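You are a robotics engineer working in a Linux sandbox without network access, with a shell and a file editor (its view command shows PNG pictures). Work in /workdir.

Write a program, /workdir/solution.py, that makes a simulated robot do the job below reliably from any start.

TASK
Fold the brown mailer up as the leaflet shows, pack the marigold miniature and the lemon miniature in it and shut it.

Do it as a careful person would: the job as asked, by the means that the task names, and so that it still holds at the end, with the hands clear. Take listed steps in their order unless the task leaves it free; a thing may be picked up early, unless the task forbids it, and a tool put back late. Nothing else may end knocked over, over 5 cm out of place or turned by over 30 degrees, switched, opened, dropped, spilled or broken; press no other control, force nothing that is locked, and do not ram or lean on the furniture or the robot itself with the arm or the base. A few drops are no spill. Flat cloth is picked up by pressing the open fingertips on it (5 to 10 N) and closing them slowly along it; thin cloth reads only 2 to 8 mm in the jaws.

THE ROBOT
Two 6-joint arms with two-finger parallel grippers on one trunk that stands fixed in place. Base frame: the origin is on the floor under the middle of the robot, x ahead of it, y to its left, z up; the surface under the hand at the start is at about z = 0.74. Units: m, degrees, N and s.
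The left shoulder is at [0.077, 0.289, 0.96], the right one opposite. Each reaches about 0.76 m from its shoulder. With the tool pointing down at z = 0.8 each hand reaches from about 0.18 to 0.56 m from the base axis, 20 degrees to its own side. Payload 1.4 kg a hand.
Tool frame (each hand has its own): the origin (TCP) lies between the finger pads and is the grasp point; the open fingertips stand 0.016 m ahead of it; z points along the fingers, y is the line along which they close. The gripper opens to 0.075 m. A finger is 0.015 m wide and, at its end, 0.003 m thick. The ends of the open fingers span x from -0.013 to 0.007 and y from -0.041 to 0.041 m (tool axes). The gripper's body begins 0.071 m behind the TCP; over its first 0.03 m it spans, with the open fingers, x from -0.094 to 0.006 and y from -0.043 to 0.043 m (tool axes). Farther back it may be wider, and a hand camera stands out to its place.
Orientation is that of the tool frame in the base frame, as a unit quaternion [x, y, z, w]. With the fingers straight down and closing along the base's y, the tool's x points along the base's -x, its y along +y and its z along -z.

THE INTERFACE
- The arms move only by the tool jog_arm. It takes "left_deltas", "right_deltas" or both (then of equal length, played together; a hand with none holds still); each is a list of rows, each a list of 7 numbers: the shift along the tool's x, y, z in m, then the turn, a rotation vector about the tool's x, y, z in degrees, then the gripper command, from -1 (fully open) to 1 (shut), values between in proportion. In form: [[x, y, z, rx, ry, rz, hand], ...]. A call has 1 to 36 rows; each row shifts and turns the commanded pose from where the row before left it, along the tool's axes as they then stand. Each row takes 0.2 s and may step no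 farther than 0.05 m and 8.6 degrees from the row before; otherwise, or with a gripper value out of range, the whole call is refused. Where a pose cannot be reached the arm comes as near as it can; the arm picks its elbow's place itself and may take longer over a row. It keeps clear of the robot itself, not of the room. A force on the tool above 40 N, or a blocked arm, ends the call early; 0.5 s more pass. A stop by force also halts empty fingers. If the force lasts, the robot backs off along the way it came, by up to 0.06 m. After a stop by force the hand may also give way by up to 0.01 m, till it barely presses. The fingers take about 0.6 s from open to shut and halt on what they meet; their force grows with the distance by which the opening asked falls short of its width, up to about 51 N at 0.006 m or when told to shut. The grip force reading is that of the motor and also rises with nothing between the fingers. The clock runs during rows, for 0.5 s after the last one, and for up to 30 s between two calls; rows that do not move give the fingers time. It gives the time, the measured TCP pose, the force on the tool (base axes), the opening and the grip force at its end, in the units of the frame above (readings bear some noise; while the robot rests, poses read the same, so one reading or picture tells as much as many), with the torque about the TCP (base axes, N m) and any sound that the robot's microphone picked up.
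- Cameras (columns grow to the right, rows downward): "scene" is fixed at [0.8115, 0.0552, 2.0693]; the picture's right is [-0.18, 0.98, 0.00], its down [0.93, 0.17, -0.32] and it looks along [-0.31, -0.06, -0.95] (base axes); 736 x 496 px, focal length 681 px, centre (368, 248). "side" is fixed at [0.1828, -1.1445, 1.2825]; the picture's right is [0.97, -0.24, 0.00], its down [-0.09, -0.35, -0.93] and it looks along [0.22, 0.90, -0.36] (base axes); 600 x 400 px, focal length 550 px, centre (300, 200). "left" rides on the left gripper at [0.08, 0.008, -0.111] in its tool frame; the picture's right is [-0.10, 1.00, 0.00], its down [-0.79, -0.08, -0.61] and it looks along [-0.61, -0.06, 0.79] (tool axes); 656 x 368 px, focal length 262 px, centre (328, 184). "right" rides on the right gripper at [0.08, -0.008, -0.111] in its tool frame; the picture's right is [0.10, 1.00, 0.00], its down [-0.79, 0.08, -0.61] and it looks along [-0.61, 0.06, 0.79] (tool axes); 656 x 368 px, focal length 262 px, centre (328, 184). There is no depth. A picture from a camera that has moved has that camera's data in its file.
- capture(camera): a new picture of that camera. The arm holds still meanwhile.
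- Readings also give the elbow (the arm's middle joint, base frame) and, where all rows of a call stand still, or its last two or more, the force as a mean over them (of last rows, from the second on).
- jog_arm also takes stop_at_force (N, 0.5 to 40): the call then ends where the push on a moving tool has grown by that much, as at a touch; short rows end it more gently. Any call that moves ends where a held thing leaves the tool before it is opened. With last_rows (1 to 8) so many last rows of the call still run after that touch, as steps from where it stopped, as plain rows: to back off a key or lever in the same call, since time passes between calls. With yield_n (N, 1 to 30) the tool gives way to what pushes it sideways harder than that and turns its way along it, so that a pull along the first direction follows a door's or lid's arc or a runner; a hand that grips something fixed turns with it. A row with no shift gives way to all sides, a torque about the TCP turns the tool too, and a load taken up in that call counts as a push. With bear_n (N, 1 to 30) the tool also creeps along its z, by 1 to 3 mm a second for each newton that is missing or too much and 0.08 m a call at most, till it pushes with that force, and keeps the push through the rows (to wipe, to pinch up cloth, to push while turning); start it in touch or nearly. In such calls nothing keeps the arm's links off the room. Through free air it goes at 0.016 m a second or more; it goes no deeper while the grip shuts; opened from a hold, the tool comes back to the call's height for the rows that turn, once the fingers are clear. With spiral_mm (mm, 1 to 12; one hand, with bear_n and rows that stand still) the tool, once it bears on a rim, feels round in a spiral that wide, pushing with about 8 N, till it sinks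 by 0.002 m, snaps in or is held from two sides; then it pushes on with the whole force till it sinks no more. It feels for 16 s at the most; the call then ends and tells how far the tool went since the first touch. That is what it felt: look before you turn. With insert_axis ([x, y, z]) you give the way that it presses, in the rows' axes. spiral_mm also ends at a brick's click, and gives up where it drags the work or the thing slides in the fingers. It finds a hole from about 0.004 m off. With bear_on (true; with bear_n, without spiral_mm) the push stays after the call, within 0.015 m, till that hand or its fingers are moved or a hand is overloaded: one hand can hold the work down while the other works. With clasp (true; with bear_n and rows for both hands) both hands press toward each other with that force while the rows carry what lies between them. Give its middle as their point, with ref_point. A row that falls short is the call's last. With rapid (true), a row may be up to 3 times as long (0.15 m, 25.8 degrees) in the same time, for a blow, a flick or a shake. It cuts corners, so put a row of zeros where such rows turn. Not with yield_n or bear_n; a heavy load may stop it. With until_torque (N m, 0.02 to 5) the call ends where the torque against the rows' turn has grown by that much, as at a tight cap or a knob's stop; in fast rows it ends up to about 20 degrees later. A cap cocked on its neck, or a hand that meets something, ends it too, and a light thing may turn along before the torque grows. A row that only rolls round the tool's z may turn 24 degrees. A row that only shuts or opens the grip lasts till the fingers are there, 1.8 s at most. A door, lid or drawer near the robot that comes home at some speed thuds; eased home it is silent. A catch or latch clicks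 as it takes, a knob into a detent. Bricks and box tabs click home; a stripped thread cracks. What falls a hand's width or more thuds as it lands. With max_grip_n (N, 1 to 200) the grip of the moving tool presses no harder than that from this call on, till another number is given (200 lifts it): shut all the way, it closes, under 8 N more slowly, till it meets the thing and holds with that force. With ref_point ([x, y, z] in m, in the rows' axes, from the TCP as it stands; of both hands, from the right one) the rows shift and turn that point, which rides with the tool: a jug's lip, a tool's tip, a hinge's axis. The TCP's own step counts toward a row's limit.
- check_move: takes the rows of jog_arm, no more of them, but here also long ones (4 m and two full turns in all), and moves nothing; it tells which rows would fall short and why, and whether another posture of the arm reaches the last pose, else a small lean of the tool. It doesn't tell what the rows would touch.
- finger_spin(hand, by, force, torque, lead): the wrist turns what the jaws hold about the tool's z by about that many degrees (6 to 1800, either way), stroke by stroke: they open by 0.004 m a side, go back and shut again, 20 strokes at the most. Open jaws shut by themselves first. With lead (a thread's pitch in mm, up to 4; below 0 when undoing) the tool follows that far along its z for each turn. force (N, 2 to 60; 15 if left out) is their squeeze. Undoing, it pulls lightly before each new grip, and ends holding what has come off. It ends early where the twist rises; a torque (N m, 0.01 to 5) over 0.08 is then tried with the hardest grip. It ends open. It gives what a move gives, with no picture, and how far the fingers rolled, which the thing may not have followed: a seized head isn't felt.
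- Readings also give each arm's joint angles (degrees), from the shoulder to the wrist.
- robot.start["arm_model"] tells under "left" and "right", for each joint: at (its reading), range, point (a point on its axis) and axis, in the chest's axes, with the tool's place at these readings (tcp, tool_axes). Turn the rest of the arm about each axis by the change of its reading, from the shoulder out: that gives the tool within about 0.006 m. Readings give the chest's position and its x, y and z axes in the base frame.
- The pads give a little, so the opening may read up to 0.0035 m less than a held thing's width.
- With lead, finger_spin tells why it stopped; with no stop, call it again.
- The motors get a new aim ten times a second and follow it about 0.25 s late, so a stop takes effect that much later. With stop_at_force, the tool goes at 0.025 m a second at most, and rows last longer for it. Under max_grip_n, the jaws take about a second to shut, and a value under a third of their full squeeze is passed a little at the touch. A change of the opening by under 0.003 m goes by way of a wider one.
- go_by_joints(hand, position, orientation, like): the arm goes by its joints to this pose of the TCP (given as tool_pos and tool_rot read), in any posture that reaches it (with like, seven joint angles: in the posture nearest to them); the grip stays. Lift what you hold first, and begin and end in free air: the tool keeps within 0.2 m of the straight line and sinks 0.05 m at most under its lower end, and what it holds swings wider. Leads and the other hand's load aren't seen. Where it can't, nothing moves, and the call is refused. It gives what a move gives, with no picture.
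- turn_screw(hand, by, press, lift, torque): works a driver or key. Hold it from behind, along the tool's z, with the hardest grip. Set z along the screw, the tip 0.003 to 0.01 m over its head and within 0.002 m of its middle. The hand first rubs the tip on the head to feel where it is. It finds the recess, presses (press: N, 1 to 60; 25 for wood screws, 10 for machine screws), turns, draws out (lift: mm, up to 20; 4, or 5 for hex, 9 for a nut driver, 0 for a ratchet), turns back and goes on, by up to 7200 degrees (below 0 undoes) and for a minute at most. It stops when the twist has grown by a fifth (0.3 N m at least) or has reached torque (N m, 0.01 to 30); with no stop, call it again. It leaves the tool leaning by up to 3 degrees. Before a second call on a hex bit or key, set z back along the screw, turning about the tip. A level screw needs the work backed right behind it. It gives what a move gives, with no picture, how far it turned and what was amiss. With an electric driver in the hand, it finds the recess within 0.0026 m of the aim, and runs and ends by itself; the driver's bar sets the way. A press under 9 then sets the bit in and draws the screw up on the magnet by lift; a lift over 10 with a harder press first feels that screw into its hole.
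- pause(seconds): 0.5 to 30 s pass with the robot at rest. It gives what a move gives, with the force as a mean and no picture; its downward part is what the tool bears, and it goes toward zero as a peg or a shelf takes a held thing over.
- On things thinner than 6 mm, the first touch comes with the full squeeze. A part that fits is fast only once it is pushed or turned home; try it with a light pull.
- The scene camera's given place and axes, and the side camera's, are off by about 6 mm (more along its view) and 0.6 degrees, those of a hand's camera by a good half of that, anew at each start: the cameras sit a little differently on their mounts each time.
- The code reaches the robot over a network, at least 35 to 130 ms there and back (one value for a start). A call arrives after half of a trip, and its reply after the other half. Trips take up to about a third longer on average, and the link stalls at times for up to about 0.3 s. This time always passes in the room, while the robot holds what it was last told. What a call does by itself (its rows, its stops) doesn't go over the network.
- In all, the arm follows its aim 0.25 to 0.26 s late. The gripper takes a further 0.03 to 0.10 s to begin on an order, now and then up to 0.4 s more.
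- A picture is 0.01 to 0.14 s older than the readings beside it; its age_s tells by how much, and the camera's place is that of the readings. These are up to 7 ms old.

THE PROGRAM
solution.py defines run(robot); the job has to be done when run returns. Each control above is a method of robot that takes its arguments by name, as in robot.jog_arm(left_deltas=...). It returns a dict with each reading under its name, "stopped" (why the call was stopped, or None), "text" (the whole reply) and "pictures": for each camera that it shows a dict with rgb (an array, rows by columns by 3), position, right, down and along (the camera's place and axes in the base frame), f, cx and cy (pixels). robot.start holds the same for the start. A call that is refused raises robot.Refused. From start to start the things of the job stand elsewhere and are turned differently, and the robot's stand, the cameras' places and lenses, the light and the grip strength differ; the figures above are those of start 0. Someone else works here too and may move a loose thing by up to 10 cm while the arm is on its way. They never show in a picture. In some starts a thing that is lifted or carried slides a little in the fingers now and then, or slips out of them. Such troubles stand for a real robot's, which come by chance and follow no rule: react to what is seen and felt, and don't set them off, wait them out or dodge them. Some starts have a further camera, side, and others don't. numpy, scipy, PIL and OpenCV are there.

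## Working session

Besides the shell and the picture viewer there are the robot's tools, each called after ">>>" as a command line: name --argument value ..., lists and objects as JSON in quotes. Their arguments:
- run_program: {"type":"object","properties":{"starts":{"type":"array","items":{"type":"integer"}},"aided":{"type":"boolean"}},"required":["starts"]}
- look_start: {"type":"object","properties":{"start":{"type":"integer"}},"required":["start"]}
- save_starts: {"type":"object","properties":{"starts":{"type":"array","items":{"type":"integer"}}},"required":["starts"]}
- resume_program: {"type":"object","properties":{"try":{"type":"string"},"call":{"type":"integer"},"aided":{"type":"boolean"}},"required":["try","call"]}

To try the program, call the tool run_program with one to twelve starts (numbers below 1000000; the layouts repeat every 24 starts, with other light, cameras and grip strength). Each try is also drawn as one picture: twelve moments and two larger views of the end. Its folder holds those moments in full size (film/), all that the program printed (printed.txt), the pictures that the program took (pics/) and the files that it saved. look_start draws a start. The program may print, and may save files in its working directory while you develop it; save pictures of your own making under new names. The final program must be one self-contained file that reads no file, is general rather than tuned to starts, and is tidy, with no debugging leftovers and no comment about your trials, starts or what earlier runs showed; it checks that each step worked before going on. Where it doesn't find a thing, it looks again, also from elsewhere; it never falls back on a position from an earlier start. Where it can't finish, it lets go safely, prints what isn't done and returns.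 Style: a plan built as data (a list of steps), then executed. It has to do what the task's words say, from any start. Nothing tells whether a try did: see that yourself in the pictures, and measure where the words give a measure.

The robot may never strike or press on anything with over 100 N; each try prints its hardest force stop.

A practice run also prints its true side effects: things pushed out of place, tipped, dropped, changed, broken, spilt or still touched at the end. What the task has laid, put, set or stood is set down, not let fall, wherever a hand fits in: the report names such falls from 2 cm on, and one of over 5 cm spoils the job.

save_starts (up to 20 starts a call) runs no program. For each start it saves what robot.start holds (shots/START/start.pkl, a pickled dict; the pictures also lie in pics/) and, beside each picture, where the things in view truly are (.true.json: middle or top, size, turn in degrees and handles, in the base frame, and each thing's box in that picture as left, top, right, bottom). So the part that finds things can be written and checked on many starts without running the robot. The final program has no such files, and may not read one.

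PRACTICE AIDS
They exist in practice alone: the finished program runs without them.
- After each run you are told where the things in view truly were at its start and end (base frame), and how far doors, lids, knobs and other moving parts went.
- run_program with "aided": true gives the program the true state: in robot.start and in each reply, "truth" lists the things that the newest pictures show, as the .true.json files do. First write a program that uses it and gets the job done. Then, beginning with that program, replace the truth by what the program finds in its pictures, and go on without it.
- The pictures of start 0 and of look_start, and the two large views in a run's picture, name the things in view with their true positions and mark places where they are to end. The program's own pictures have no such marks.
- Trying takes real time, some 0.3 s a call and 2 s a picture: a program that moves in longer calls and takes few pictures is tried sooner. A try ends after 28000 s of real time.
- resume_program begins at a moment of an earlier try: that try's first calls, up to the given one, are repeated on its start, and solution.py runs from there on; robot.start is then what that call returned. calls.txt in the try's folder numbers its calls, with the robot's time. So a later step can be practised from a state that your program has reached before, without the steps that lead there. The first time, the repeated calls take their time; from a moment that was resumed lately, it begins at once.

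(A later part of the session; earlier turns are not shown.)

View /workdir/v/a.png

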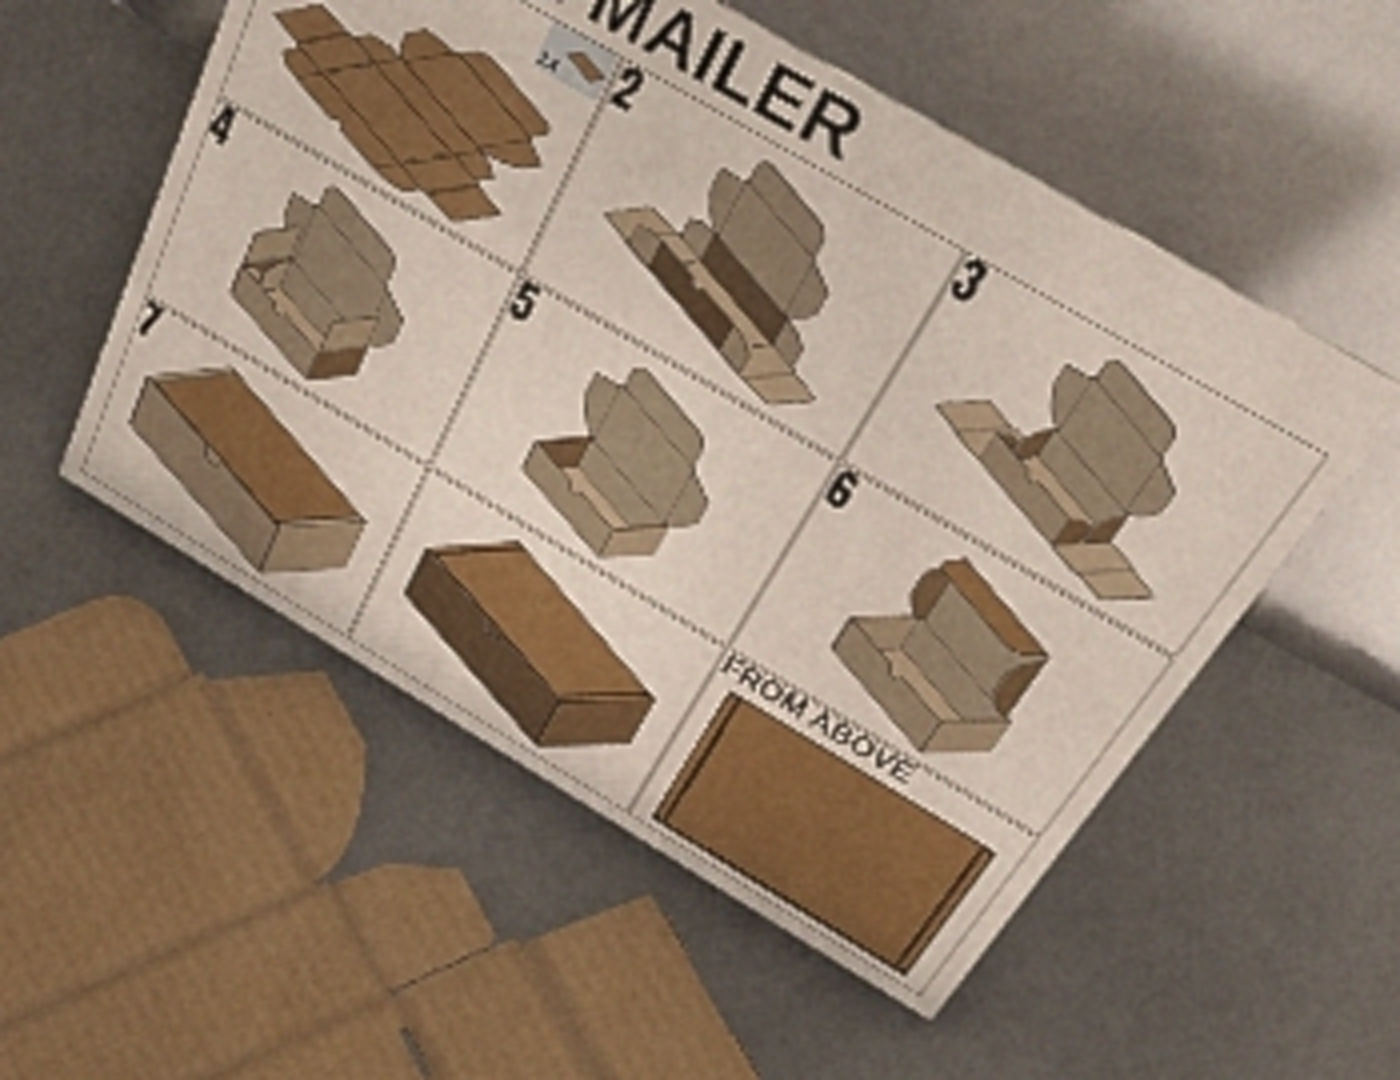

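```bash
mkdir -p /workdir/dev; cd /workdir; cat > solution.py <<'E'
import numpy as np, os, time, pickle
from scipy.spatial.transform import Rotation as Rot

def pose(r,h): return np.array(r[h+'_tool_pos']), Rot.from_quat(r[h+'_tool_rot'])
def rows(p0,R0,p1,R1,g,step=0.03,ang=6):
    d=(R0.inv()*R1).as_rotvec()
    n=int(max(1,np.ceil(np.linalg.norm(p1-p0)/step),np.ceil(np.degrees(np.linalg.norm(d))/ang)))
    out=[];R=R0
    for i in range(n):
        out.append([*R.inv().apply((p1-p0)/n),*np.degrees(d/n),g]); R=R*Rot.from_rotvec(d/n)
    return [[float(x) for x in r] for r in out]
def run(robot):
    print(os.getcwd(), [m for m in dir(robot) if not m.startswith('_')])
    r=robot.start
    print(r.keys())
    D=Rot.from_quat([0,1,0,0])
    cmd={h:pose(r,h) for h in ('left','right')}
    def go(h,p,R,g=-1,show=False):
        nonlocal r
        p=np.array(p); t=time.time()
        r=robot.jog_arm(**{h+'_deltas':rows(*cmd[h],p,R,g)}); cmd[h]=(p,R)
        q,Q=pose(r,h)
        print(h,p,'err',(q-p).round(4),np.degrees((Q*R.inv()).as_rotvec()).round(1),r[h+'_ft_force'],r[h+'_joint angles'],list(r.get('pictures',{})),r['stopped'],round(time.time()-t,2),r['time'])
        if show: print(r['text'], r.keys())
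    go('left',[0.3,0.4,0.95],D,show=True)
    go('right',[0.3,-0.4,0.95],D)
    for i in range(3):
        r=robot.jog_arm(right_deltas=[[0,0,0,0,0,0,-1]]); print(r['right_tool_pos'])
    t=time.time(); c=robot.capture(camera='scene'); print(time.time()-t,c['text'],c.keys())
    print(robot.check_move(right_deltas=[[0,0,0.1,0,0,0,-1],[-0.5,0,0,0,0,0,-1]]))
    go('right',[0.42,0.0,0.88],D); robot.capture(camera='right')
    go('right',[0.38,0.0,0.82],D); robot.capture(camera='right')
    go('right',[0.38,-0.1,0.80],D); robot.capture(camera='right')
    go('right',[0.52,0.0,0.82],D); robot.capture(camera='right')
    go('right',[0.42,0.0,0.95],D)
    F=Rot.from_euler('y',-30,degrees=True)*D
    go('right',[0.58,0.0,0.95],F); robot.capture(camera='right')
    F=Rot.from_euler('y',-60,degrees=True)*D*Rot.from_euler('z',0,degrees=True)
    go('right',[0.5,0.0,1.0],F); robot.capture(camera='right')
    robot.capture(camera='side')
    go('right',[0.35,-0.4,0.9],D,g=1); robot.capture(camera='side'); robot.capture(camera='right')
E
```

```text
(no output)
```

>>> run_program --starts '[0]' --aided true

```text
start 0: the program ran to its end; ended at 26 s after 24 calls; force stops 0; side effects: none; picture: runs/003_start0/film.png
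truly, at the start (base frame, m): brown mailer middle [0.407, 0.022, 0.741], turned -76.0 degrees; marigold miniature middle [0.483, 0.322, 0.748], turned -43.0 degrees; brown mailer inside top [0.411, 0.023, 0.742], turned -76.0 degrees; lemon miniature middle [0.482, -0.346, 0.748], turned 129.0 degrees; brown mailer left front ear middle [0.304, 0.111, 0.741], turned to -0.0 degrees (shut 90.0, open 0.0); brown mailer left outer wall middle [0.379, 0.136, 0.741], turned to -0.0 degrees (shut 90.0, open 0.0); brown mailer left wall top middle [0.372, 0.165, 0.741], turned to 0.0 degrees (shut 90.0, open 0.0); brown mailer left inner wall middle [0.365, 0.193, 0.741], turned to 0.0 degrees (shut 90.0, open 0.0); brown mailer front wall middle [0.329, 0.002, 0.741], turned to 0.0 degrees (shut 90.0, open 0.0); brown mailer left back ear middle [0.457, 0.149, 0.741], turned to 0.0 degrees (shut 90.0, open 0.0); brown mailer back wall middle [0.485, 0.041, 0.741], turned to -0.0 degrees (shut 90.0, open 0.0); brown mailer right front ear middle [0.358, -0.106, 0.741], turned to -0.0 degrees (shut 90.0, open 0.0); brown mailer left lid wing middle [0.539, 0.16, 0.741], turned to 0.0 degrees (shut 90.0, open 0.0); brown mailer right outer wall middle [0.436, -0.093, 0.741], turned to -0.0 degrees (shut 90.0, open 0.0); brown mailer lid middle [0.562, 0.061, 0.741], turned to -0.0 degrees (shut 90.0, open 0.0); brown mailer right wall top middle [0.443, -0.121, 0.741], turned to 0.0 degrees (shut 90.0, open 0.0)
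truly, at the end (base frame, m): brown mailer middle [0.407, 0.022, 0.741], turned -76.0 degrees; marigold miniature middle [0.483, 0.322, 0.748], turned -43.0 degrees; brown mailer inside top [0.411, 0.023, 0.742], turned -76.0 degrees; lemon miniature middle [0.482, -0.346, 0.748], turned 129.0 degrees; brown mailer left inner wall middle [0.365, 0.193, 0.741], turned to 0.0 degrees (shut 90.0, open 0.0); brown mailer left wall top middle [0.372, 0.165, 0.741], turned to 0.0 degrees (shut 90.0, open 0.0); brown mailer left outer wall middle [0.379, 0.136, 0.741], turned to -0.0 degrees (shut 90.0, open 0.0); brown mailer left front ear middle [0.304, 0.111, 0.741], turned to -0.0 degrees (shut 90.0, open 0.0); brown mailer right inner wall middle [0.45, -0.149, 0.741], turned to 0.0 degrees (shut 90.0, open 0.0); brown mailer left back ear middle [0.457, 0.149, 0.741], turned to 0.0 degrees (shut 90.0, open 0.0); brown mailer right front ear middle [0.358, -0.106, 0.741], turned to -0.0 degrees (shut 90.0, open 0.0); brown mailer right wall top middle [0.443, -0.121, 0.741], turned to 0.0 degrees (shut 90.0, open 0.0); brown mailer left lid wing middle [0.539, 0.16, 0.741], turned to 0.0 degrees (shut 90.0, open 0.0); brown mailer right outer wall middle [0.436, -0.093, 0.741], turned to -0.0 degrees (shut 90.0, open 0.0); brown mailer front wall middle [0.329, 0.002, 0.741], turned to 0.0 degrees (shut 90.0, open 0.0); brown mailer right back ear middle [0.511, -0.067, 0.741], turned to 0.0 degrees (shut 90.0, open 0.0)
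truly, parts that move: brown mailer left front ear turns from 90 (shut) to 0 (open) degrees: -0 at the start, -0 to -0 on the way, -0 at the end; brown mailer left outer wall turns from 90 (shut) to 0 (open) degrees: -0 at the start, -0 to -0 on the way, -0 at the end; brown mailer left wall top turns from 90 (shut) to 0 (open) degrees: 0 at the start, 0 to 0 on the way, 0 at the end; brown mailer left inner wall turns from 90 (shut) to 0 (open) degrees: 0 at the start, 0 to 0 on the way, 0 at the end; brown mailer front wall turns from 90 (shut) to 0 (open) degrees: 0 at the start, 0 to 0 on the way, 0 at the end; brown mailer left back ear turns from 90 (shut) to 0 (open) degrees: 0 at the start, 0 to 0 on the way, 0 at the end; brown mailer back wall turns from 90 (shut) to 0 (open) degrees: -0 at the start, -0 to -0 on the way, -0 at the end; brown mailer right front ear turns from 90 (shut) to 0 (open) degrees: -0 at the start, -0 to -0 on the way, -0 at the end
 'now': 0.0, 'shut_open': [90.0, 0.0]}, {'name': 'brown mailer right front ear', 'centre': [0.358, -0.106, 0.741], 'handles': [[0.366, -0.122, 0.741]], 'moves': 'turns', 'axis': [-0.97, -0.24, 0.0], 'pivot': [0.35, -0.084, 0.741], 'now': -0.0, 'shut_open': [90.0, 0.0]}, {'name': 'brown mailer right wall top', 'centre': [0.443, -0.121, 0.741], 'moves': 'turns', 'axis': [-0.97, -0.24, 0.0], 'pivot': [0.442, -0.119, 0.741], 'now': 0.0, 'shut_open': [90.0, 0.0]}, {'name': 'brown mailer left lid wing', 'centre': [0.539, 0.16, 0.741], 'handles': [[0.546, 0.181, 0.741]], 'moves': 'turns', 'axis': [0.97, 0.24, 0.0], 'pivot': [0.542, 0.14, 0.741], 'now': 0.0, 'shut_open': [90.0, 0.0]}, {'name': 'brown mailer right outer wall', 'centre': [0.436, -0.093, 0.741], 'moves': 'turns', 'axis': [-0.97, -0.24, 0.0], 'pivot':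 [0.429, -0.066, 0.741], 'now': -0.0, 'shut_open': [90.0, 0.0]}, {'name': 'brown mailer front wall', 'centre': [0.329, 0.002, 0.741], 'moves': 'turns', 'axis': [-0.24, 0.97, 0.0], 'pivot': [0.355, 0.009, 0.741], 'now': 0.0, 'shut_open': [90.0, 0.0]}, {'name': 'brown mailer right back ear', 'centre': [0.511, -0.067, 0.741], 'handles': [[0.511, -0.086, 0.741]], 'moves': 'turns', 'axis': [-0.97, -0.24, 0.0], 'pivot': [0.507, -0.044, 0.741], 'now': 0.0, 'shut_open': [90.0, 0.0]}], 'pictures': {}}
right [0.42 0.   0.88] err [0.0064 0.0065 0.0006] [ 1.7 -1.6  0.9] [-4.3, -4.5, 0.4] [36.7, 62.4, 0.0, 32.3, 83.0, 89.5, 35.8] [] None 3.19 11.9
right [0.38 0.   0.82] err [-0.0059 -0.0041 -0.0013] [-0.9  1.8  0.7] [7.7, 6.1, -2.4] [39.5, 52.4, 0.0, 65.9, 63.6, 89.6, 38.7] [] None 1.25 13.3
right [ 0.38 -0.1   0.8 ] err [-0.0036  0.0013 -0.001 ] [-0.3  1.3 -1. ] [6.8, 3.2, -2.8] [29.0, 41.6, 0.0, 90.3, 49.4, 89.7, 29.9] [] None 2.22 14.9
right [0.52 0.   0.82] err [-0.0394 -0.0286 -0.008 ] [ 1.8 -2.5  0.6] [-2.3, -2.5, -0.1] [30.2, 74.5, 0.0, 23.9, 78.5, 89.7, 29.7] [] None 1.39 16.4
right [0.42 0.   0.95] err [-0.0474 -0.0326 -0.0099] [ 0.6 -0.2  0.8] [7.6, 4.1, 1.3] [36.8, 40.9, 0.0, 58.2, 80.5, 89.6, 36.0] [] None 1.9 18.4
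right [0.58 0.   0.95] err [-0.0562 -0.0345 -0.0076] [ 0.6  1.4 -0.4] [-6.7, -4.3, -1.0] [32.0, 48.9, 0.0, 45.0, 61.1, 104.4, 29.3] [] None 2.41 20.3
right [0.5 0.  1. ] err [-0.0553 -0.0348 -0.0159] [-0.4  2.6  0.7] [3.1, 4.8, 0.4] [44.6, 12.2, 0.0, 104.7, 14.8, 125.9, 27.2] [] None 1.92 22.1
right [ 0.35 -0.4   0.9 ] err [-0.0467 -0.033  -0.0081] [ 0.  -1.  -1.1] [-4.7, 2.1, -1.2] [-25.2, 12.1, 0.0, 111.3, 55.6, 89.6, -24.0] [] None 3.06 26.0
```

```bash
cd /workdir; ls runs/003_start0 runs/003_start0/*; cut -c1-600 runs/003_start0/printed.txt | head -90; cat runs/003_start0/calls.txt | cut -c1-200
```

```text
runs/003_start0/calls.txt
runs/003_start0/film.png
runs/003_start0/printed.txt
runs/003_start0/solution.py

runs/003_start0:
calls.txt
film
film.png
pics
printed.txt
solution.py

runs/003_start0/film:
00_0s.png
01_5s.png
02_5s.png
03_8s.png
04_8s.png
05_13s.png
06_13s.png
07_18s.png
08_18s.png
09_26s.png
10_26s.png
11_26s.png

runs/003_start0/pics:
000_left.json
000_left.png
000_right.json
000_right.png
000_scene.json
000_scene.png
000_side.json
000_side.png
007_scene.json
007_scene.png
010_right.json
010_right.png
013_right.json
013_right.png
015_right.json
015_right.png
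017_right.json
017_right.png
021_right.json
021_right.png
023_right.json
023_right.png
024_side.json
024_side.png
027_side.json
027_side.png
028_right.json
028_right.png
/workdir/runs/003_start0 ['Refused', 'start']
dict_keys(['stopped', 'text', 'time', 'left_tool_pos', 'left_tool_rot', 'left_ft_force', 'left_wrist_torque', 'left_opening', 'left_grasp_force', 'left_joint angles', 'left_elbow', 'right_tool_pos', 'right_tool_rot', 'right_ft_force', 'right_wrist_torque', 'right_opening', 'right_grasp_force', 'right_joint angles', 'right_elbow', 'chest position', 'chest axes', 'truth', 'pictures', 'arm_model'])
left [0.3  0.4  0.95] err [0.0009 0.     0.0001] [0.5 0.2 1.1] [-4.4, -1.4, -1.4] [-19.2, 7.0, 0.0, 104.0, 69.0, 90.6, -18.0] [] None 2.1 2.6
time: 2.6
left_tool_pos: [0.3009, 0.4, 0.9501]
left_tool_rot: [-0.01, 1.0, 0.004, -0.002]
left_ft_force: [-4.4, -1.4, -1.4]
left_wrist_torque: [-0.02, 0.02, 0.07]
left_opening: 0.075
left_grasp_force: 0.1
left_joint angles: [-19.2, 7.0, 0.0, 104.0, 69.0, 90.6, -18.0]
left_elbow: [0.1089, 0.3168, 1.222]
right_tool_pos: [0.2558, -0.096, 1.019]
right_tool_rot: [-0.005, 1.0, 0.006, 0.002]
right_ft_force: [0.7, 0.3, 0.4]
right_wrist_torque: [-0.02, -0.02, 0.0]
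right_opening: 0.075
right_grasp_force: 0.1
right_joint angles: [40.3, 9.5, 0.0, 85.3, 84.6, 89.6, 39.7]
right_elbow: [0.1089, -0.2591, 1.2201]
left joints allow a turn about the tool's z of: [100.0, -140.0]
chest position: [0.0, -0.0001, 0.9601]
chest axes: [[1.0, 0.0, 0.0], [0.0, 1.0, 0.0], [0.0, 0.0, 1.0]] dict_keys(['stopped', 'text', 'time', 'left_tool_pos', 'left_tool_rot', 'left_ft_force', 'left_wrist_torque', 'left_opening', 'left_grasp_force', 'left_joint angles', 'left_elbow', 'right_tool_pos', 'right_tool_rot', 'right_ft_force', 'right_wrist_torque', 'right_opening', 'right_grasp_force', 'right_joint angles', 'right_elbow', "left joints allow a turn about the tool's z of", 'chest position', 'chest axes', 'truth', 'pictures'])
right [ 0.3  -0.4   0.95] err [-0.0013  0.0013 -0.0008] [-0.1  0.5 -1. ] [-4.3, 1.8, -1.8] [-19.3, 6.8, 0.0, 104.5, 69.1, 90.2, -18.2] [] None 2.39 5.5
[0.2993, -0.3994, 0.9489]
[0.2994, -0.3994, 0.9489]
[0.2995, -0.3994, 0.9489]
1.087038516998291 taken dict_keys(['stopped', 'text', 'taken', 'truth', 'pictures'])
{'stopped': None, 'text': 'right hand would fall short: row 2 (row 2: joint 4 at its end (1 is at the shoulder); short by 0.275 m and 0.0 degrees; no clear posture reaches the last pose from here)', 'right hand would fall short': 'row 2 (row 2: joint 4 at its end (1 is at the shoulder); short by 0.275 m and 0.0 degrees; no clear posture reaches the last pose from here)', 'truth': [{'name': 'brown mailer', 'centre': [0.407, 0.022, 0.741], 'size': [0.181, 0.107, 0.002], 'yaw': -76.0, 'tilt': 0, 'foot_top_z': [0.74, 0.742]}, {'name': 'marigold miniature', 'centre': [0.483, 0.322, 0.748], 'size': 
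right [0.42 0.   0.88] err [0.0064 0.0065 0.0006] [ 1.7 -1.6  0.9] [-4.3, -4.5, 0.4] [36.7, 62.4, 0.0, 32.3, 83.0, 89.5, 35.8] [] None 3.19 11.9
right [0.38 0.   0.82] err [-0.0059 -0.0041 -0.0013] [-0.9  1.8  0.7] [7.7, 6.1, -2.4] [39.5, 52.4, 0.0, 65.9, 63.6, 89.6, 38.7] [] None 1.25 13.3
right [ 0.38 -0.1   0.8 ] err [-0.0036  0.0013 -0.001 ] [-0.3  1.3 -1. ] [6.8, 3.2, -2.8] [29.0, 41.6, 0.0, 90.3, 49.4, 89.7, 29.9] [] None 2.22 14.9
right [0.52 0.   0.82] err [-0.0394 -0.0286 -0.008 ] [ 1.8 -2.5  0.6] [-2.3, -2.5, -0.1] [30.2, 74.5, 0.0, 23.9, 78.5, 89.7, 29.7] [] None 1.39 16.4
right [0.42 0.   0.95] err [-0.0474 -0.0326 -0.0099] [ 0.6 -0.2  0.8] [7.6, 4.1, 1.3] [36.8, 40.9, 0.0, 58.2, 80.5, 89.6, 36.0] [] None 1.9 18.4
right [0.58 0.   0.95] err [-0.0562 -0.0345 -0.0076] [ 0.6  1.4 -0.4] [-6.7, -4.3, -1.0] [32.0, 48.9, 0.0, 45.0, 61.1, 104.4, 29.3] [] None 2.41 20.3
right [0.5 0.  1. ] err [-0.0553 -0.0348 -0.0159] [-0.4  2.6  0.7] [3.1, 4.8, 0.4] [44.6, 12.2, 0.0, 104.7, 14.8, 125.9, 27.2] [] None 1.92 22.1
right [ 0.35 -0.4   0.9 ] err [-0.0467 -0.033  -0.0081] [ 0.  -1.  -1.1] [-4.7, 2.1, -1.2] [-25.2, 12.1, 0.0, 111.3, 55.6, 89.6, -24.0] [] None 3.06 26.0
1 2.6 s jog_arm
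2 5.5 s jog_arm
3 6.3 s jog_arm
4 7.1 s jog_arm
5 8.0 s jog_arm
6 8.1 s capture
7 8.3 s check_move
8 11.9 s jog_arm
9 12.0 s capture
10 13.3 s jog_arm
11 13.4 s capture
12 14.9 s jog_arm
13 15.0 s capture
14 16.4 s jog_arm
15 16.6 s capture
16 18.4 s jog_arm
17 20.3 s jog_arm
18 20.4 s capture
19 22.1 s jog_arm
20 22.2 s capture
21 22.3 s capture
22 26.0 s jog_arm
23 26.1 s capture
24 26.2 s capture
```

View /workdir/runs/003_start0/film.png

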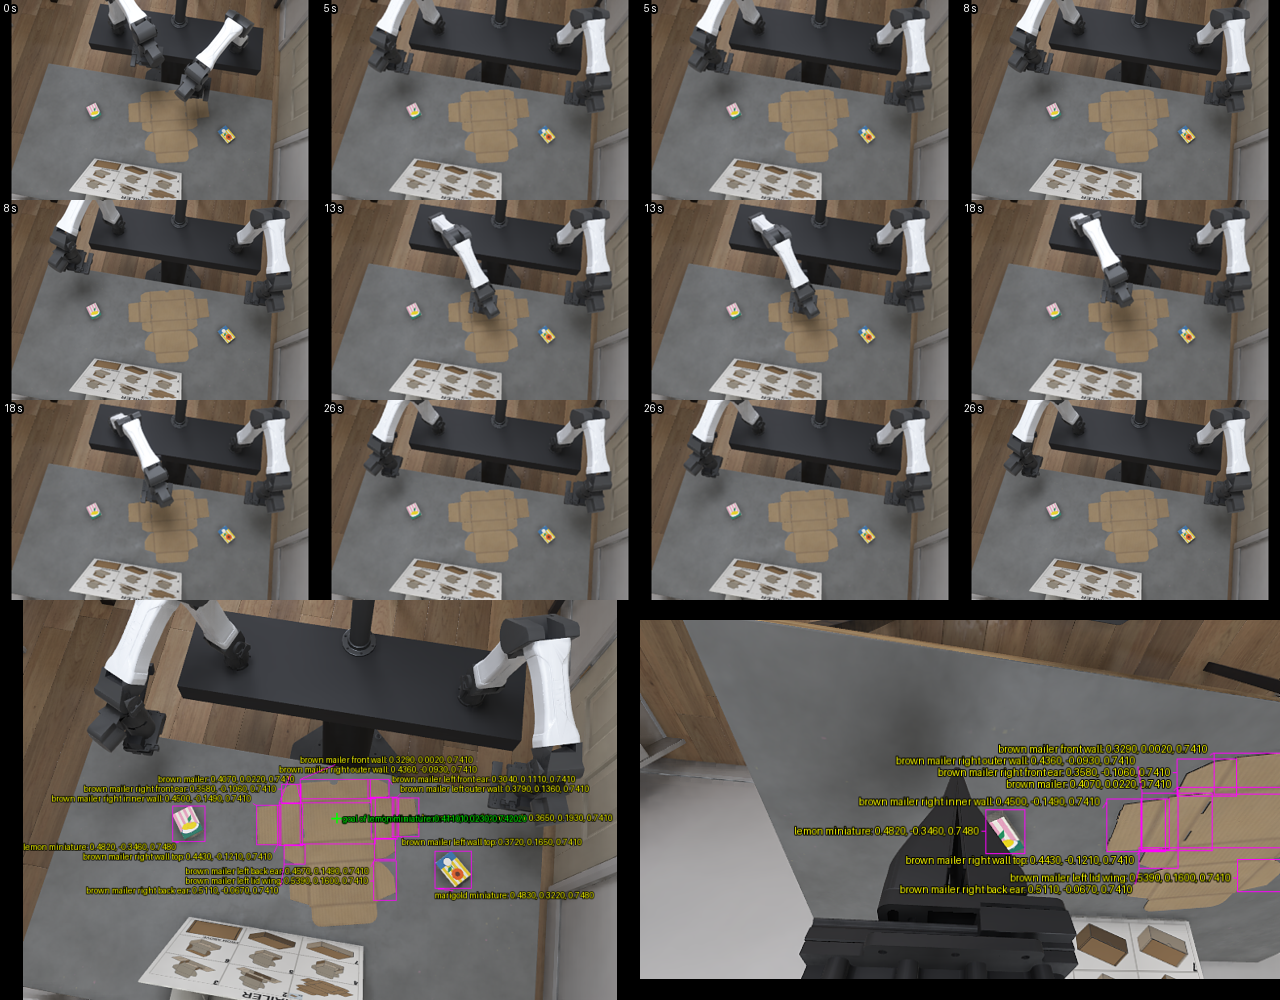

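```bash
cd /workdir; cat > mont.py <<'E'
import sys,cv2,numpy as np
out,cols,scale=sys.argv[1],int(sys.argv[2]),float(sys.argv[3])
ims=[]
for f in sys.argv[4:]:
    i=cv2.imread(f); i=cv2.resize(i,None,fx=scale,fy=scale,interpolation=cv2.INTER_CUBIC if scale>1 else cv2.INTER_AREA)
    cv2.putText(i,f.split('/')[-1][:-4],(5,15),0,0.5,(0,255,255),1); ims.append(i)
H=max(i.shape[0] for i in ims);W=max(i.shape[1] for i in ims)
rows=(len(ims)+cols-1)//cols
o=np.zeros((rows*H,cols*W,3),np.uint8)
for k,i in enumerate(ims): o[k//cols*H:k//cols*H+i.shape[0],k%cols*W:k%cols*W+i.shape[1]]=i
cv2.imwrite(out,o)
E
P=runs/003_start0/pics; python3 mont.py v/a.jpg 2 1.2 $P/010_right.png $P/013_right.png $P/015_right.png $P/017_right.png $P/021_right.png $P/024_side.png
```

```text
(no output)
```

View /workdir/v/a.jpg

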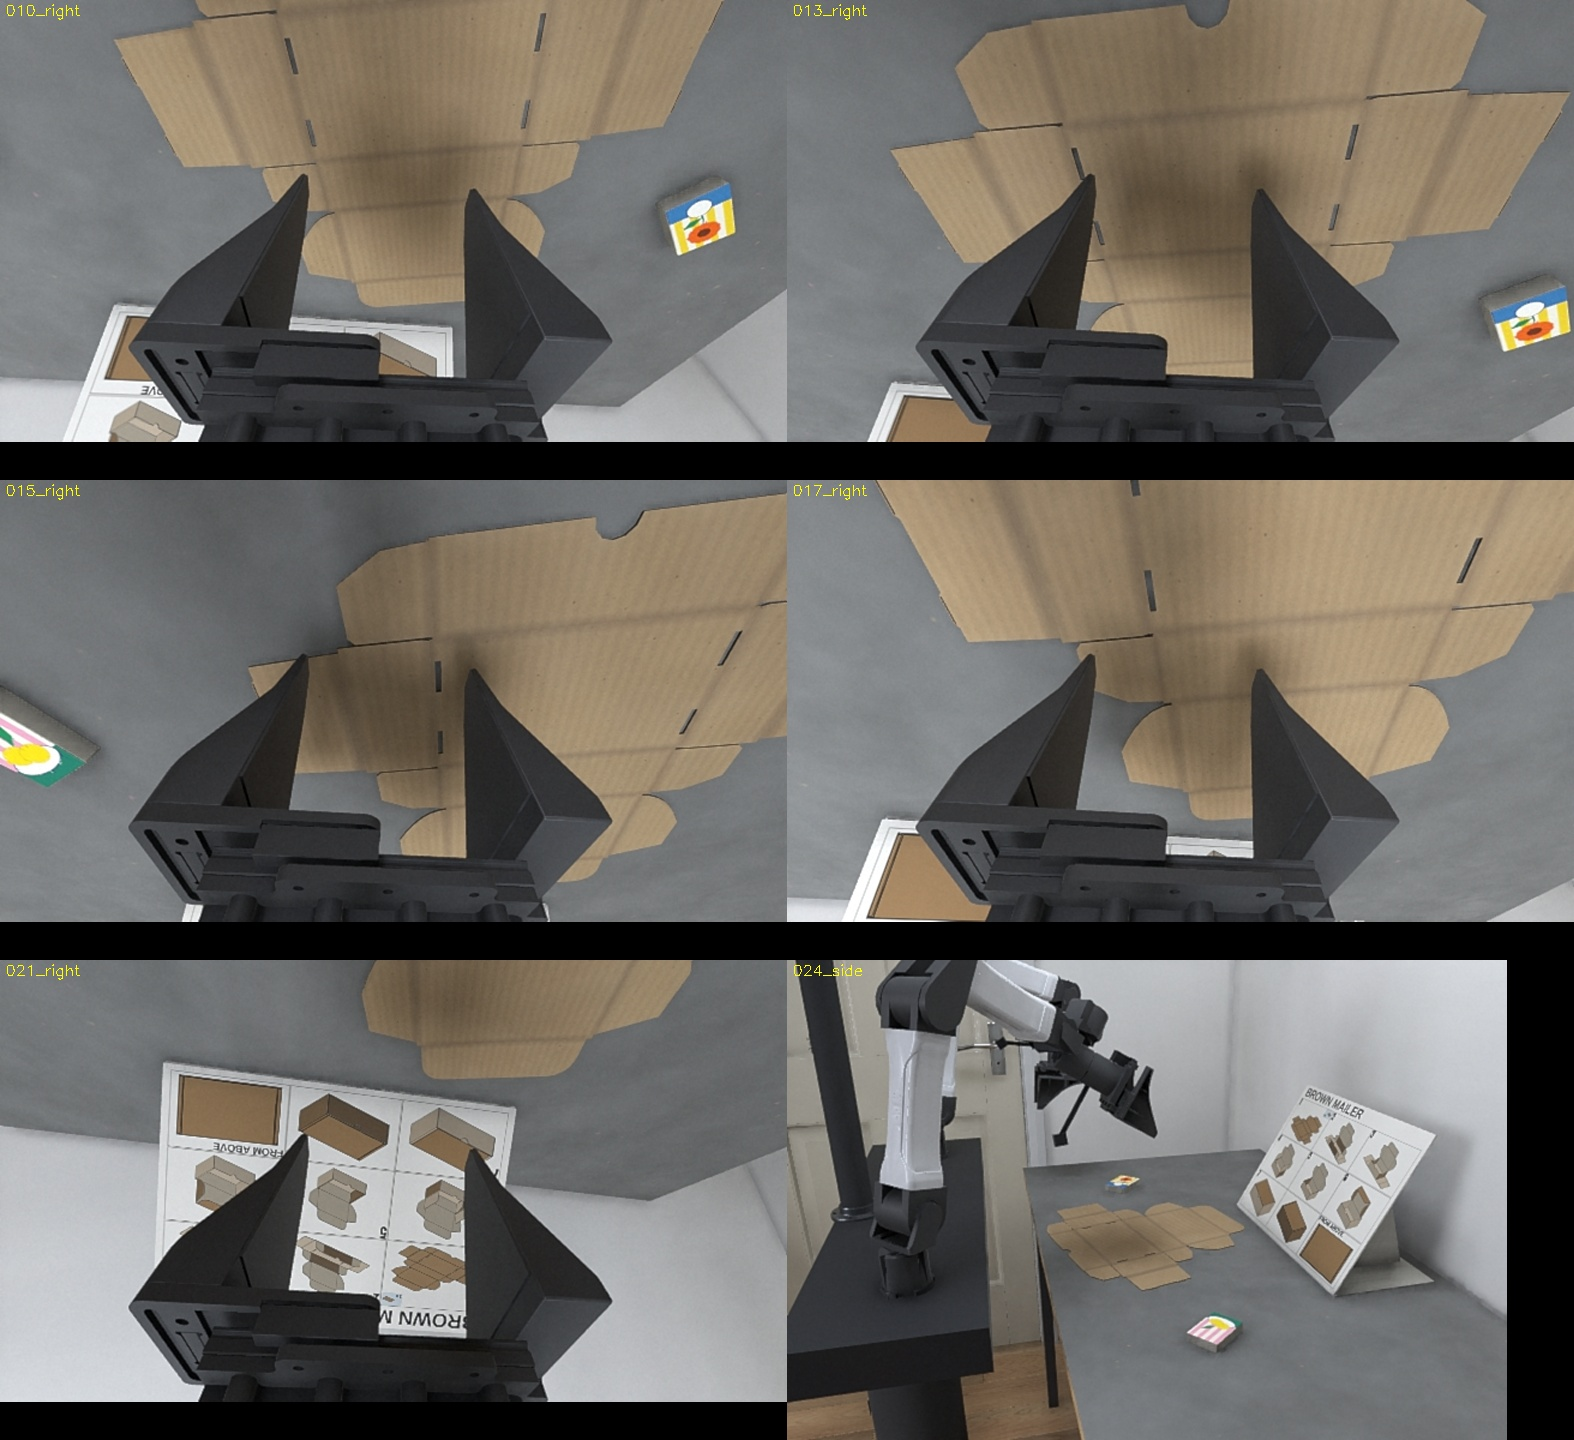

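```bash
cd /workdir; cat > fitarm.py <<'E'
import pickle,numpy as np
from scipy.spatial.transform import Rotation as Rot
from scipy.optimize import least_squares
D=[]
for s in range(24):
    d=pickle.load(open(f'shots/{s}/start.pkl','rb'))
    for h in('left','right'):
        m=d['arm_model'][h]
        D.append((h,np.array(m['at']),np.array(m['tcp']),np.array(m['tool_axes']).T,np.array(d[h+'_tool_pos'])-d['chest position'],np.array(m['point'])))
for h,q,t,A,p,P in D[:8]:
    print(h,q,(t-p).round(4),np.linalg.norm(P[3]-P[1]).round(4),np.linalg.norm(P[4]-P[3]).round(4),np.linalg.norm(P[5]-P[4]).round(4), (A.T@(P[6]-t)).round(4),(A.T@(P[5]-t)).round(4),(A.T@(P[4]-t)).round(4))
def fk(x,q,s):
    q=np.radians(q)
    R=Rot.from_euler('z',-s*q[0]); p=np.array([0.06,s*0.3,0])+R.apply([x[0],0,0])
    R=R*Rot.from_euler('y',q[1]); p=p+R.apply([0,0,x[1]])
    R=R*Rot.from_euler('y',q[3]); p=p+R.apply([x[2],0,x[3]])
    R=R*Rot.from_euler('y',q[4]+x[7]); p=p+R.apply([0,0,x[4]])
    R=R*Rot.from_euler('x',(q[5]-np.pi/2)*s*sg); 
    R=R*Rot.from_euler('z',-s*q[6]); p=p+R.apply([x[5],0,x[6]])
    return p,R
for sg in (1,-1):
  def res(x):
    o=[]
    for h,q,t,A,p,P in D:
        a,R=fk(x,q,1 if h=='left' else -1); o+=list(a-t)+list(0.1*(R.inv()*Rot.from_matrix(A)).as_rotvec())
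    return o
  r=least_squares(res,[0.02,0.264,-0.06,0.245,0.07,0.044,0.167,0]); print(sg,r.x.round(4),np.abs(r.fun).max())
E
python3 fitarm.py
```

```text
left [32.43 18.29  0.   89.49 71.76 90.18 31.9 ] [0.0002 0.     0.0002] 0.264 0.2522 0.0839 [-0.044 -0.    -0.131] [-0.0775 -0.0209 -0.1663] [-4.410e-02  2.000e-04 -2.403e-01]
right [40.26  9.54  0.   85.3  84.62 89.6  39.67] [0.     0.0001 0.0002] 0.264 0.2523 0.0839 [-0.044  0.    -0.131] [-0.0744  0.0252 -0.1662] [-0.0437  0.0005 -0.2403]
left [34.46 21.88  0.   84.39 73.29 90.5  33.89] [-0.0001  0.0001 -0.0002] 0.264 0.2523 0.0839 [-0.044 -0.    -0.131] [-0.0767 -0.022  -0.1663] [-0.0443  0.0005 -0.2403]
right [30.14 14.2   0.   85.57 79.92 90.3  29.55] [-0.0001  0.0001 -0.0001] 0.264 0.2522 0.0839 [-4.40e-02 -1.00e-04 -1.31e-01] [-0.0783  0.0194 -0.1663] [-0.0442 -0.0004 -0.2403]
left [24.57  4.65  0.   95.36 79.58 89.54 24.07] [ 0.     -0.0001 -0.    ] 0.264 0.2522 0.0839 [-0.044 -0.    -0.131] [-0.0802 -0.0161 -0.1663] [-0.0439 -0.0005 -0.2403]
right [-26.04   5.17   0.    96.42  78.85  90.39 -25.52] [ 0.      0.0001 -0.0002] 0.264 0.2522 0.0839 [-0.044  0.    -0.131] [-0.0796 -0.017  -0.1663] [-0.0437 -0.0005 -0.2403]
left [28.11 10.56  0.   92.45 76.59 89.5  27.47] [-0.0001  0.0003  0.0002] 0.264 0.2523 0.0839 [-4.40e-02 -1.00e-04 -1.31e-01] [-0.079  -0.0183 -0.1662] [-0.0437 -0.0007 -0.2402]
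right [-33.76  24.8    0.    80.49  74.27  90.49 -33.21] [0.0001 0.0001 0.0003] 0.264 0.2523 0.0839 [-0.044   0.     -0.1309] [-0.0771 -0.0216 -0.1662] [-0.0437 -0.0004 -0.2402]
1 [ 0.019   0.2641 -0.0602  0.246   0.4074  0.044  -0.1672 -0.    ] 0.0018444782917461289
-1 [ 0.02    0.264  -0.0601  0.245   0.0733  0.044   0.167  -0.    ] 7.007980112955225e-05
```

```bash
cd /workdir; cat > dev/lib.py <<'E'
import numpy as np, time, pickle, json, os
from scipy.spatial.transform import Rotation as Rot
np.set_printoptions(precision=4,suppress=True,linewidth=200)
A=np.array
HANDS=('left','right')
SG={'left':1,'right':-1}
LIM=A([[-148,173],[-88,118],[2,175],[-88,88],[2,178],[-118,118]],float)
def unit(v): v=A(v,float); return v/np.linalg.norm(v)
def rot(axis,deg): return Rot.from_rotvec(unit(axis)*np.radians(deg)).as_matrix()
def Rz(d): return rot([0,0,1],d)
def Ry(d): return rot([0,1,0],d)
def Rx(d): return rot([1,0,0],d)
def frame(z,x):
    z=unit(z); x=A(x,float); x=unit(x-z*(x@z)); return np.c_[x,np.cross(z,x),z]
def rv(R): return np.degrees(Rot.from_matrix(R).as_rotvec())
def fk(h,q,chain=False):
    s=SG[h]; R=Rz(-s*q[0]); p=A([0.06,s*0.3,0.96])+R@[0.02,0,0]; P=[p]
    R=R@Ry(q[1]); p=p+R@[0,0,0.264]; P.append(p)
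    R=R@Ry(q[2]); p=p+R@[-0.06,0,0.245]; P.append(p)
    R=R@Ry(q[3]); p=p+R@[0,0,0.0733]; P.append(p)
    R=R@Rx(-(q[4]-90)*s)@Rz(-s*q[5]); p=p+R@[0.044,0,0.167]
    return (p,R,P) if chain else (p,R)
def ik(h,p,R):
    "joint angles, and the least margin to a limit in degrees (below 0: out of reach)"
    s=SG[h]; w=A(p)-R@[0.044,0,0.167]-[0.06,s*0.3,0.96]
    az=np.degrees(np.arctan2(w[1],w[0])); Ra=Rz(-az)@R; z=Ra[:,2]
    t5=np.degrees(np.arcsin(-z[1])); ph=np.degrees(np.arctan2(z[0],z[2]))%360
    M=(Ry(ph)@Rx(t5)).T@Ra; t6=np.degrees(np.arctan2(M[1,0],M[0,0]))
    r=np.hypot(w[0],w[1])-0.02-0.0733*np.sin(np.radians(ph)); hh=w[2]-0.0733*np.cos(np.radians(ph))
    a,b=0.264,np.hypot(0.06,0.245); d=np.hypot(r,hh)
    c=(d*d-a*a-b*b)/(2*a*b); e=np.arccos(np.clip(c,-1,1))
    q2=np.degrees(np.arctan2(r,hh)-np.arctan2(b*np.sin(e),a+b*np.cos(e))); q3=np.degrees(e+np.arctan2(0.06,0.245))
    q=A([-s*az,q2,q3,ph-q2-q3,90-s*t5,-s*t6])
    m=min((q-LIM[:,0]).min(),(LIM[:,1]-q).min(),(a+b-d)*1000)
    return q,m
def interp(p0,R0,p1,R1,t):
    return p0+(p1-p0)*t, R0@Rot.from_rotvec(Rot.from_matrix(R0.T@R1).as_rotvec()*t).as_matrix()
PARTS={'front wall':'F','back wall':'B','lid':'L','tuck flap':'T','left front ear':'lfe','right front ear':'rfe','left back ear':'lbe','right back ear':'rbe','left outer wall':'lo','left wall top':'lt','left inner wall':'li','right outer wall':'ro','right wall top':'rt','right inner wall':'ri','left lid wing':'lw','right lid wing':'rw'}
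class Bot:
    def __init__(s,robot,state=None):
        s.robot=robot; s.r=dict(robot.start); s.n=0
        if 'left_tool_pos' not in s.r: s.r.update(robot.pause(seconds=0.5))
        s.cmd={h:s.pose(h) for h in HANDS}; s.g={h:(1-2*s.r[h+'_opening']/0.075) if s.r[h+'_opening']>0.002 else 1 for h in HANDS}
        s.g={h:float(np.clip(g,-1,1)) for h,g in s.g.items()}
        s.log=[]
    def pose(s,h): return A(s.r[h+'_tool_pos']),Rot.from_quat(s.r[h+'_tool_rot']).as_matrix()
    def F(s,h): return A(s.r[h+'_ft_force'])
    def take(s,r):
        s.r.update(r); s.n+=1
        if r.get('stopped'): print('   STOP:',r['stopped'])
        for k in r:
            if 'sound' in k or 'short' in k or 'heard' in k: print('   ',k,r[k])
        s.log.append({k:v for k,v in r.items() if k not in('pictures','text')})
        return r
    def path(s,h,wps,step,ang):
        p,R=s.cmd[h]; g=s.g[h]; out=[]
        for w in wps:
            p1=A(w[0],float) if w[0] is not None else p; R1=w[1] if len(w)>1 and w[1] is not None else R
            if len(w)>2 and w[2] is not None: g=w[2]
            n=int(max(1,np.ceil(np.linalg.norm(p1-p)/step-1e-6),np.ceil(np.linalg.norm(rv(R.T@R1))/ang-1e-6)))
            for i in range(1,n+1): out.append((*interp(p,R,p1,R1,i/n),g))
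            p,R=p1,R1
        return out
    def play(s,paths,**kw):
        n=max(len(v) for v in paths.values())
        paths={h:v+[v[-1]]*(n-len(v)) for h,v in paths.items()}
        for h,v in paths.items():
            m=min((ik(h,p,R)[1],i) for i,(p,R,g) in enumerate(v))
            if m[0]<0: print('   UNREACHABLE',h,m,v[m[1]][0],ik(h,*v[m[1]][:2])[0].round(0))
        for k in range(0,n,36):
            args={}
            for h,v in paths.items():
                p,R=s.cmd[h]; rows=[]
                for p1,R1,g in v[k:k+36]:
                    rows.append([float(x) for x in (*R.T@(p1-p),*rv(R.T@R1),g)]); p,R=p1,R1
                args[h+'_deltas']=rows; s.cmd[h]=(p,R); s.g[h]=g
            r=s.take(s.robot.jog_arm(**args,**kw))
            if r['stopped']:
                for h in paths: s.cmd[h]=s.pose(h)
                break
        return r
    def move(s,h,*wps,step=0.03,ang=7,**kw): return s.play({h:s.path(h,wps,step,ang)},**kw)
    def go(s,h,p=None,R=None,g=None,**kw): return s.move(h,(p,R,g),**kw)
    def both(s,l,r,step=0.03,ang=7,**kw): return s.play({'left':s.path('left',l,step,ang),'right':s.path('right',r,step,ang)},**kw)
    def by(s,h,d,**kw): return s.go(h,s.cmd[h][0]+A(d),**kw)
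    def snap(s,*cams):
        for c in cams: r=s.take(s.robot.capture(camera=c))
        return r['pictures'][c]
    def thing(s,name):
        for t in s.r.get('truth',[]):
            if t['name']==name: return t
    def box(s):
        t=s.thing('brown mailer'); return A(t['centre']),Rz(t['yaw'])
    def ang(s):
        return {PARTS[t['name'][13:]]:t['now'] for t in s.r.get('truth',[]) if 'now' in t}
    def say(s,tag='',*hs):
        t=s.thing('brown mailer'); o=f"[{s.n} {s.r['time']:.0f}s] {tag} "
        if t: o+=f"box {t['centre']} {t['yaw']} t{t['tilt']} "
        o+=' '.join(f'{k}={v:.0f}' for k,v in sorted(s.ang().items()) if abs(v)>0.6)
        for h in hs:
            p,R=s.pose(h); o+=f" | {h[0]} {(p*1000).round(1)} e{((p-s.cmd[h][0])*1000).round(1)} F{s.F(h)}"
        print(o)
E
cat > solution.py <<'E'
import sys; sys.path.insert(0,'/workdir/dev')
from lib import *
def run(robot):
    b=Bot(robot)
    D=frame([0,0,-1],[-1,0,0])
    b.both([([0.3,0.4,0.95],D,1)],[([0.3,-0.4,0.95],D,1)])
    b.snap('scene'); c,B=b.box(); c[2]=0.74
    W=lambda u,v,z:c+B@A([u,v,z])/1000
    # left hand holds the base
    RL=frame([0.1,-0.25,-1],[-0.7,0.7,0])
    b.go('left',W(-30,0,60),RL); b.say('above','left')
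    for z in (40,30,25,20,17,14,11,8,5,2,-1):
        b.go('left',W(-30,0,z)); b.say(f'z{z}','left')
    # right hand: flat of the finger against the inner wall's edge
    z=B@A([-np.sin(np.radians(20)),0,-np.cos(np.radians(20))])
    RR=frame(z,B@[0,-1,0])
    print(ik('right',W(225,0,20),RR))
    b.go('right',W(225,0,60),RR); b.say('above','right')
    for z in (40,30,25,20,17,14,11,8):
        b.go('right',W(225,0,z)); b.say(f'z{z}','right')
    b.snap('right','side','scene')
    for u in (220,215,210,205,200,197,194):
        b.go('right',W(u,0,10)); b.say(f'u{u}','right')
    b.snap('right','side','scene')
    for z in (14,18,22,26,30,35,40):
        b.go('right',W(194-(z-10)*0.3,0,z)); b.say(f'z{z}','right')
    b.snap('right','side','scene')
E
python3 -c "
import sys; sys.path.insert(0,'dev')
from lib import *
for h in HANDS:
  q=A([20,30,70,50,70,40.]); print(ik(h,*fk(h,q)))
print(fk('right',[44.6, 12.2,104.7, 14.8, 125.9, 27.2]))
"
```

```text
(array([20., 30., 70., 50., 70., 40.]), np.float64(38.00000000000004))
(array([20., 30., 70., 50., 70., 40.]), np.float64(38.00000000000004))
(array([ 0.4448, -0.0352,  0.9849]), array([[-0.5388, -0.0121,  0.8424],
       [-0.0113,  0.9999,  0.0072],
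       [-0.8424, -0.0057, -0.5389]]))
```

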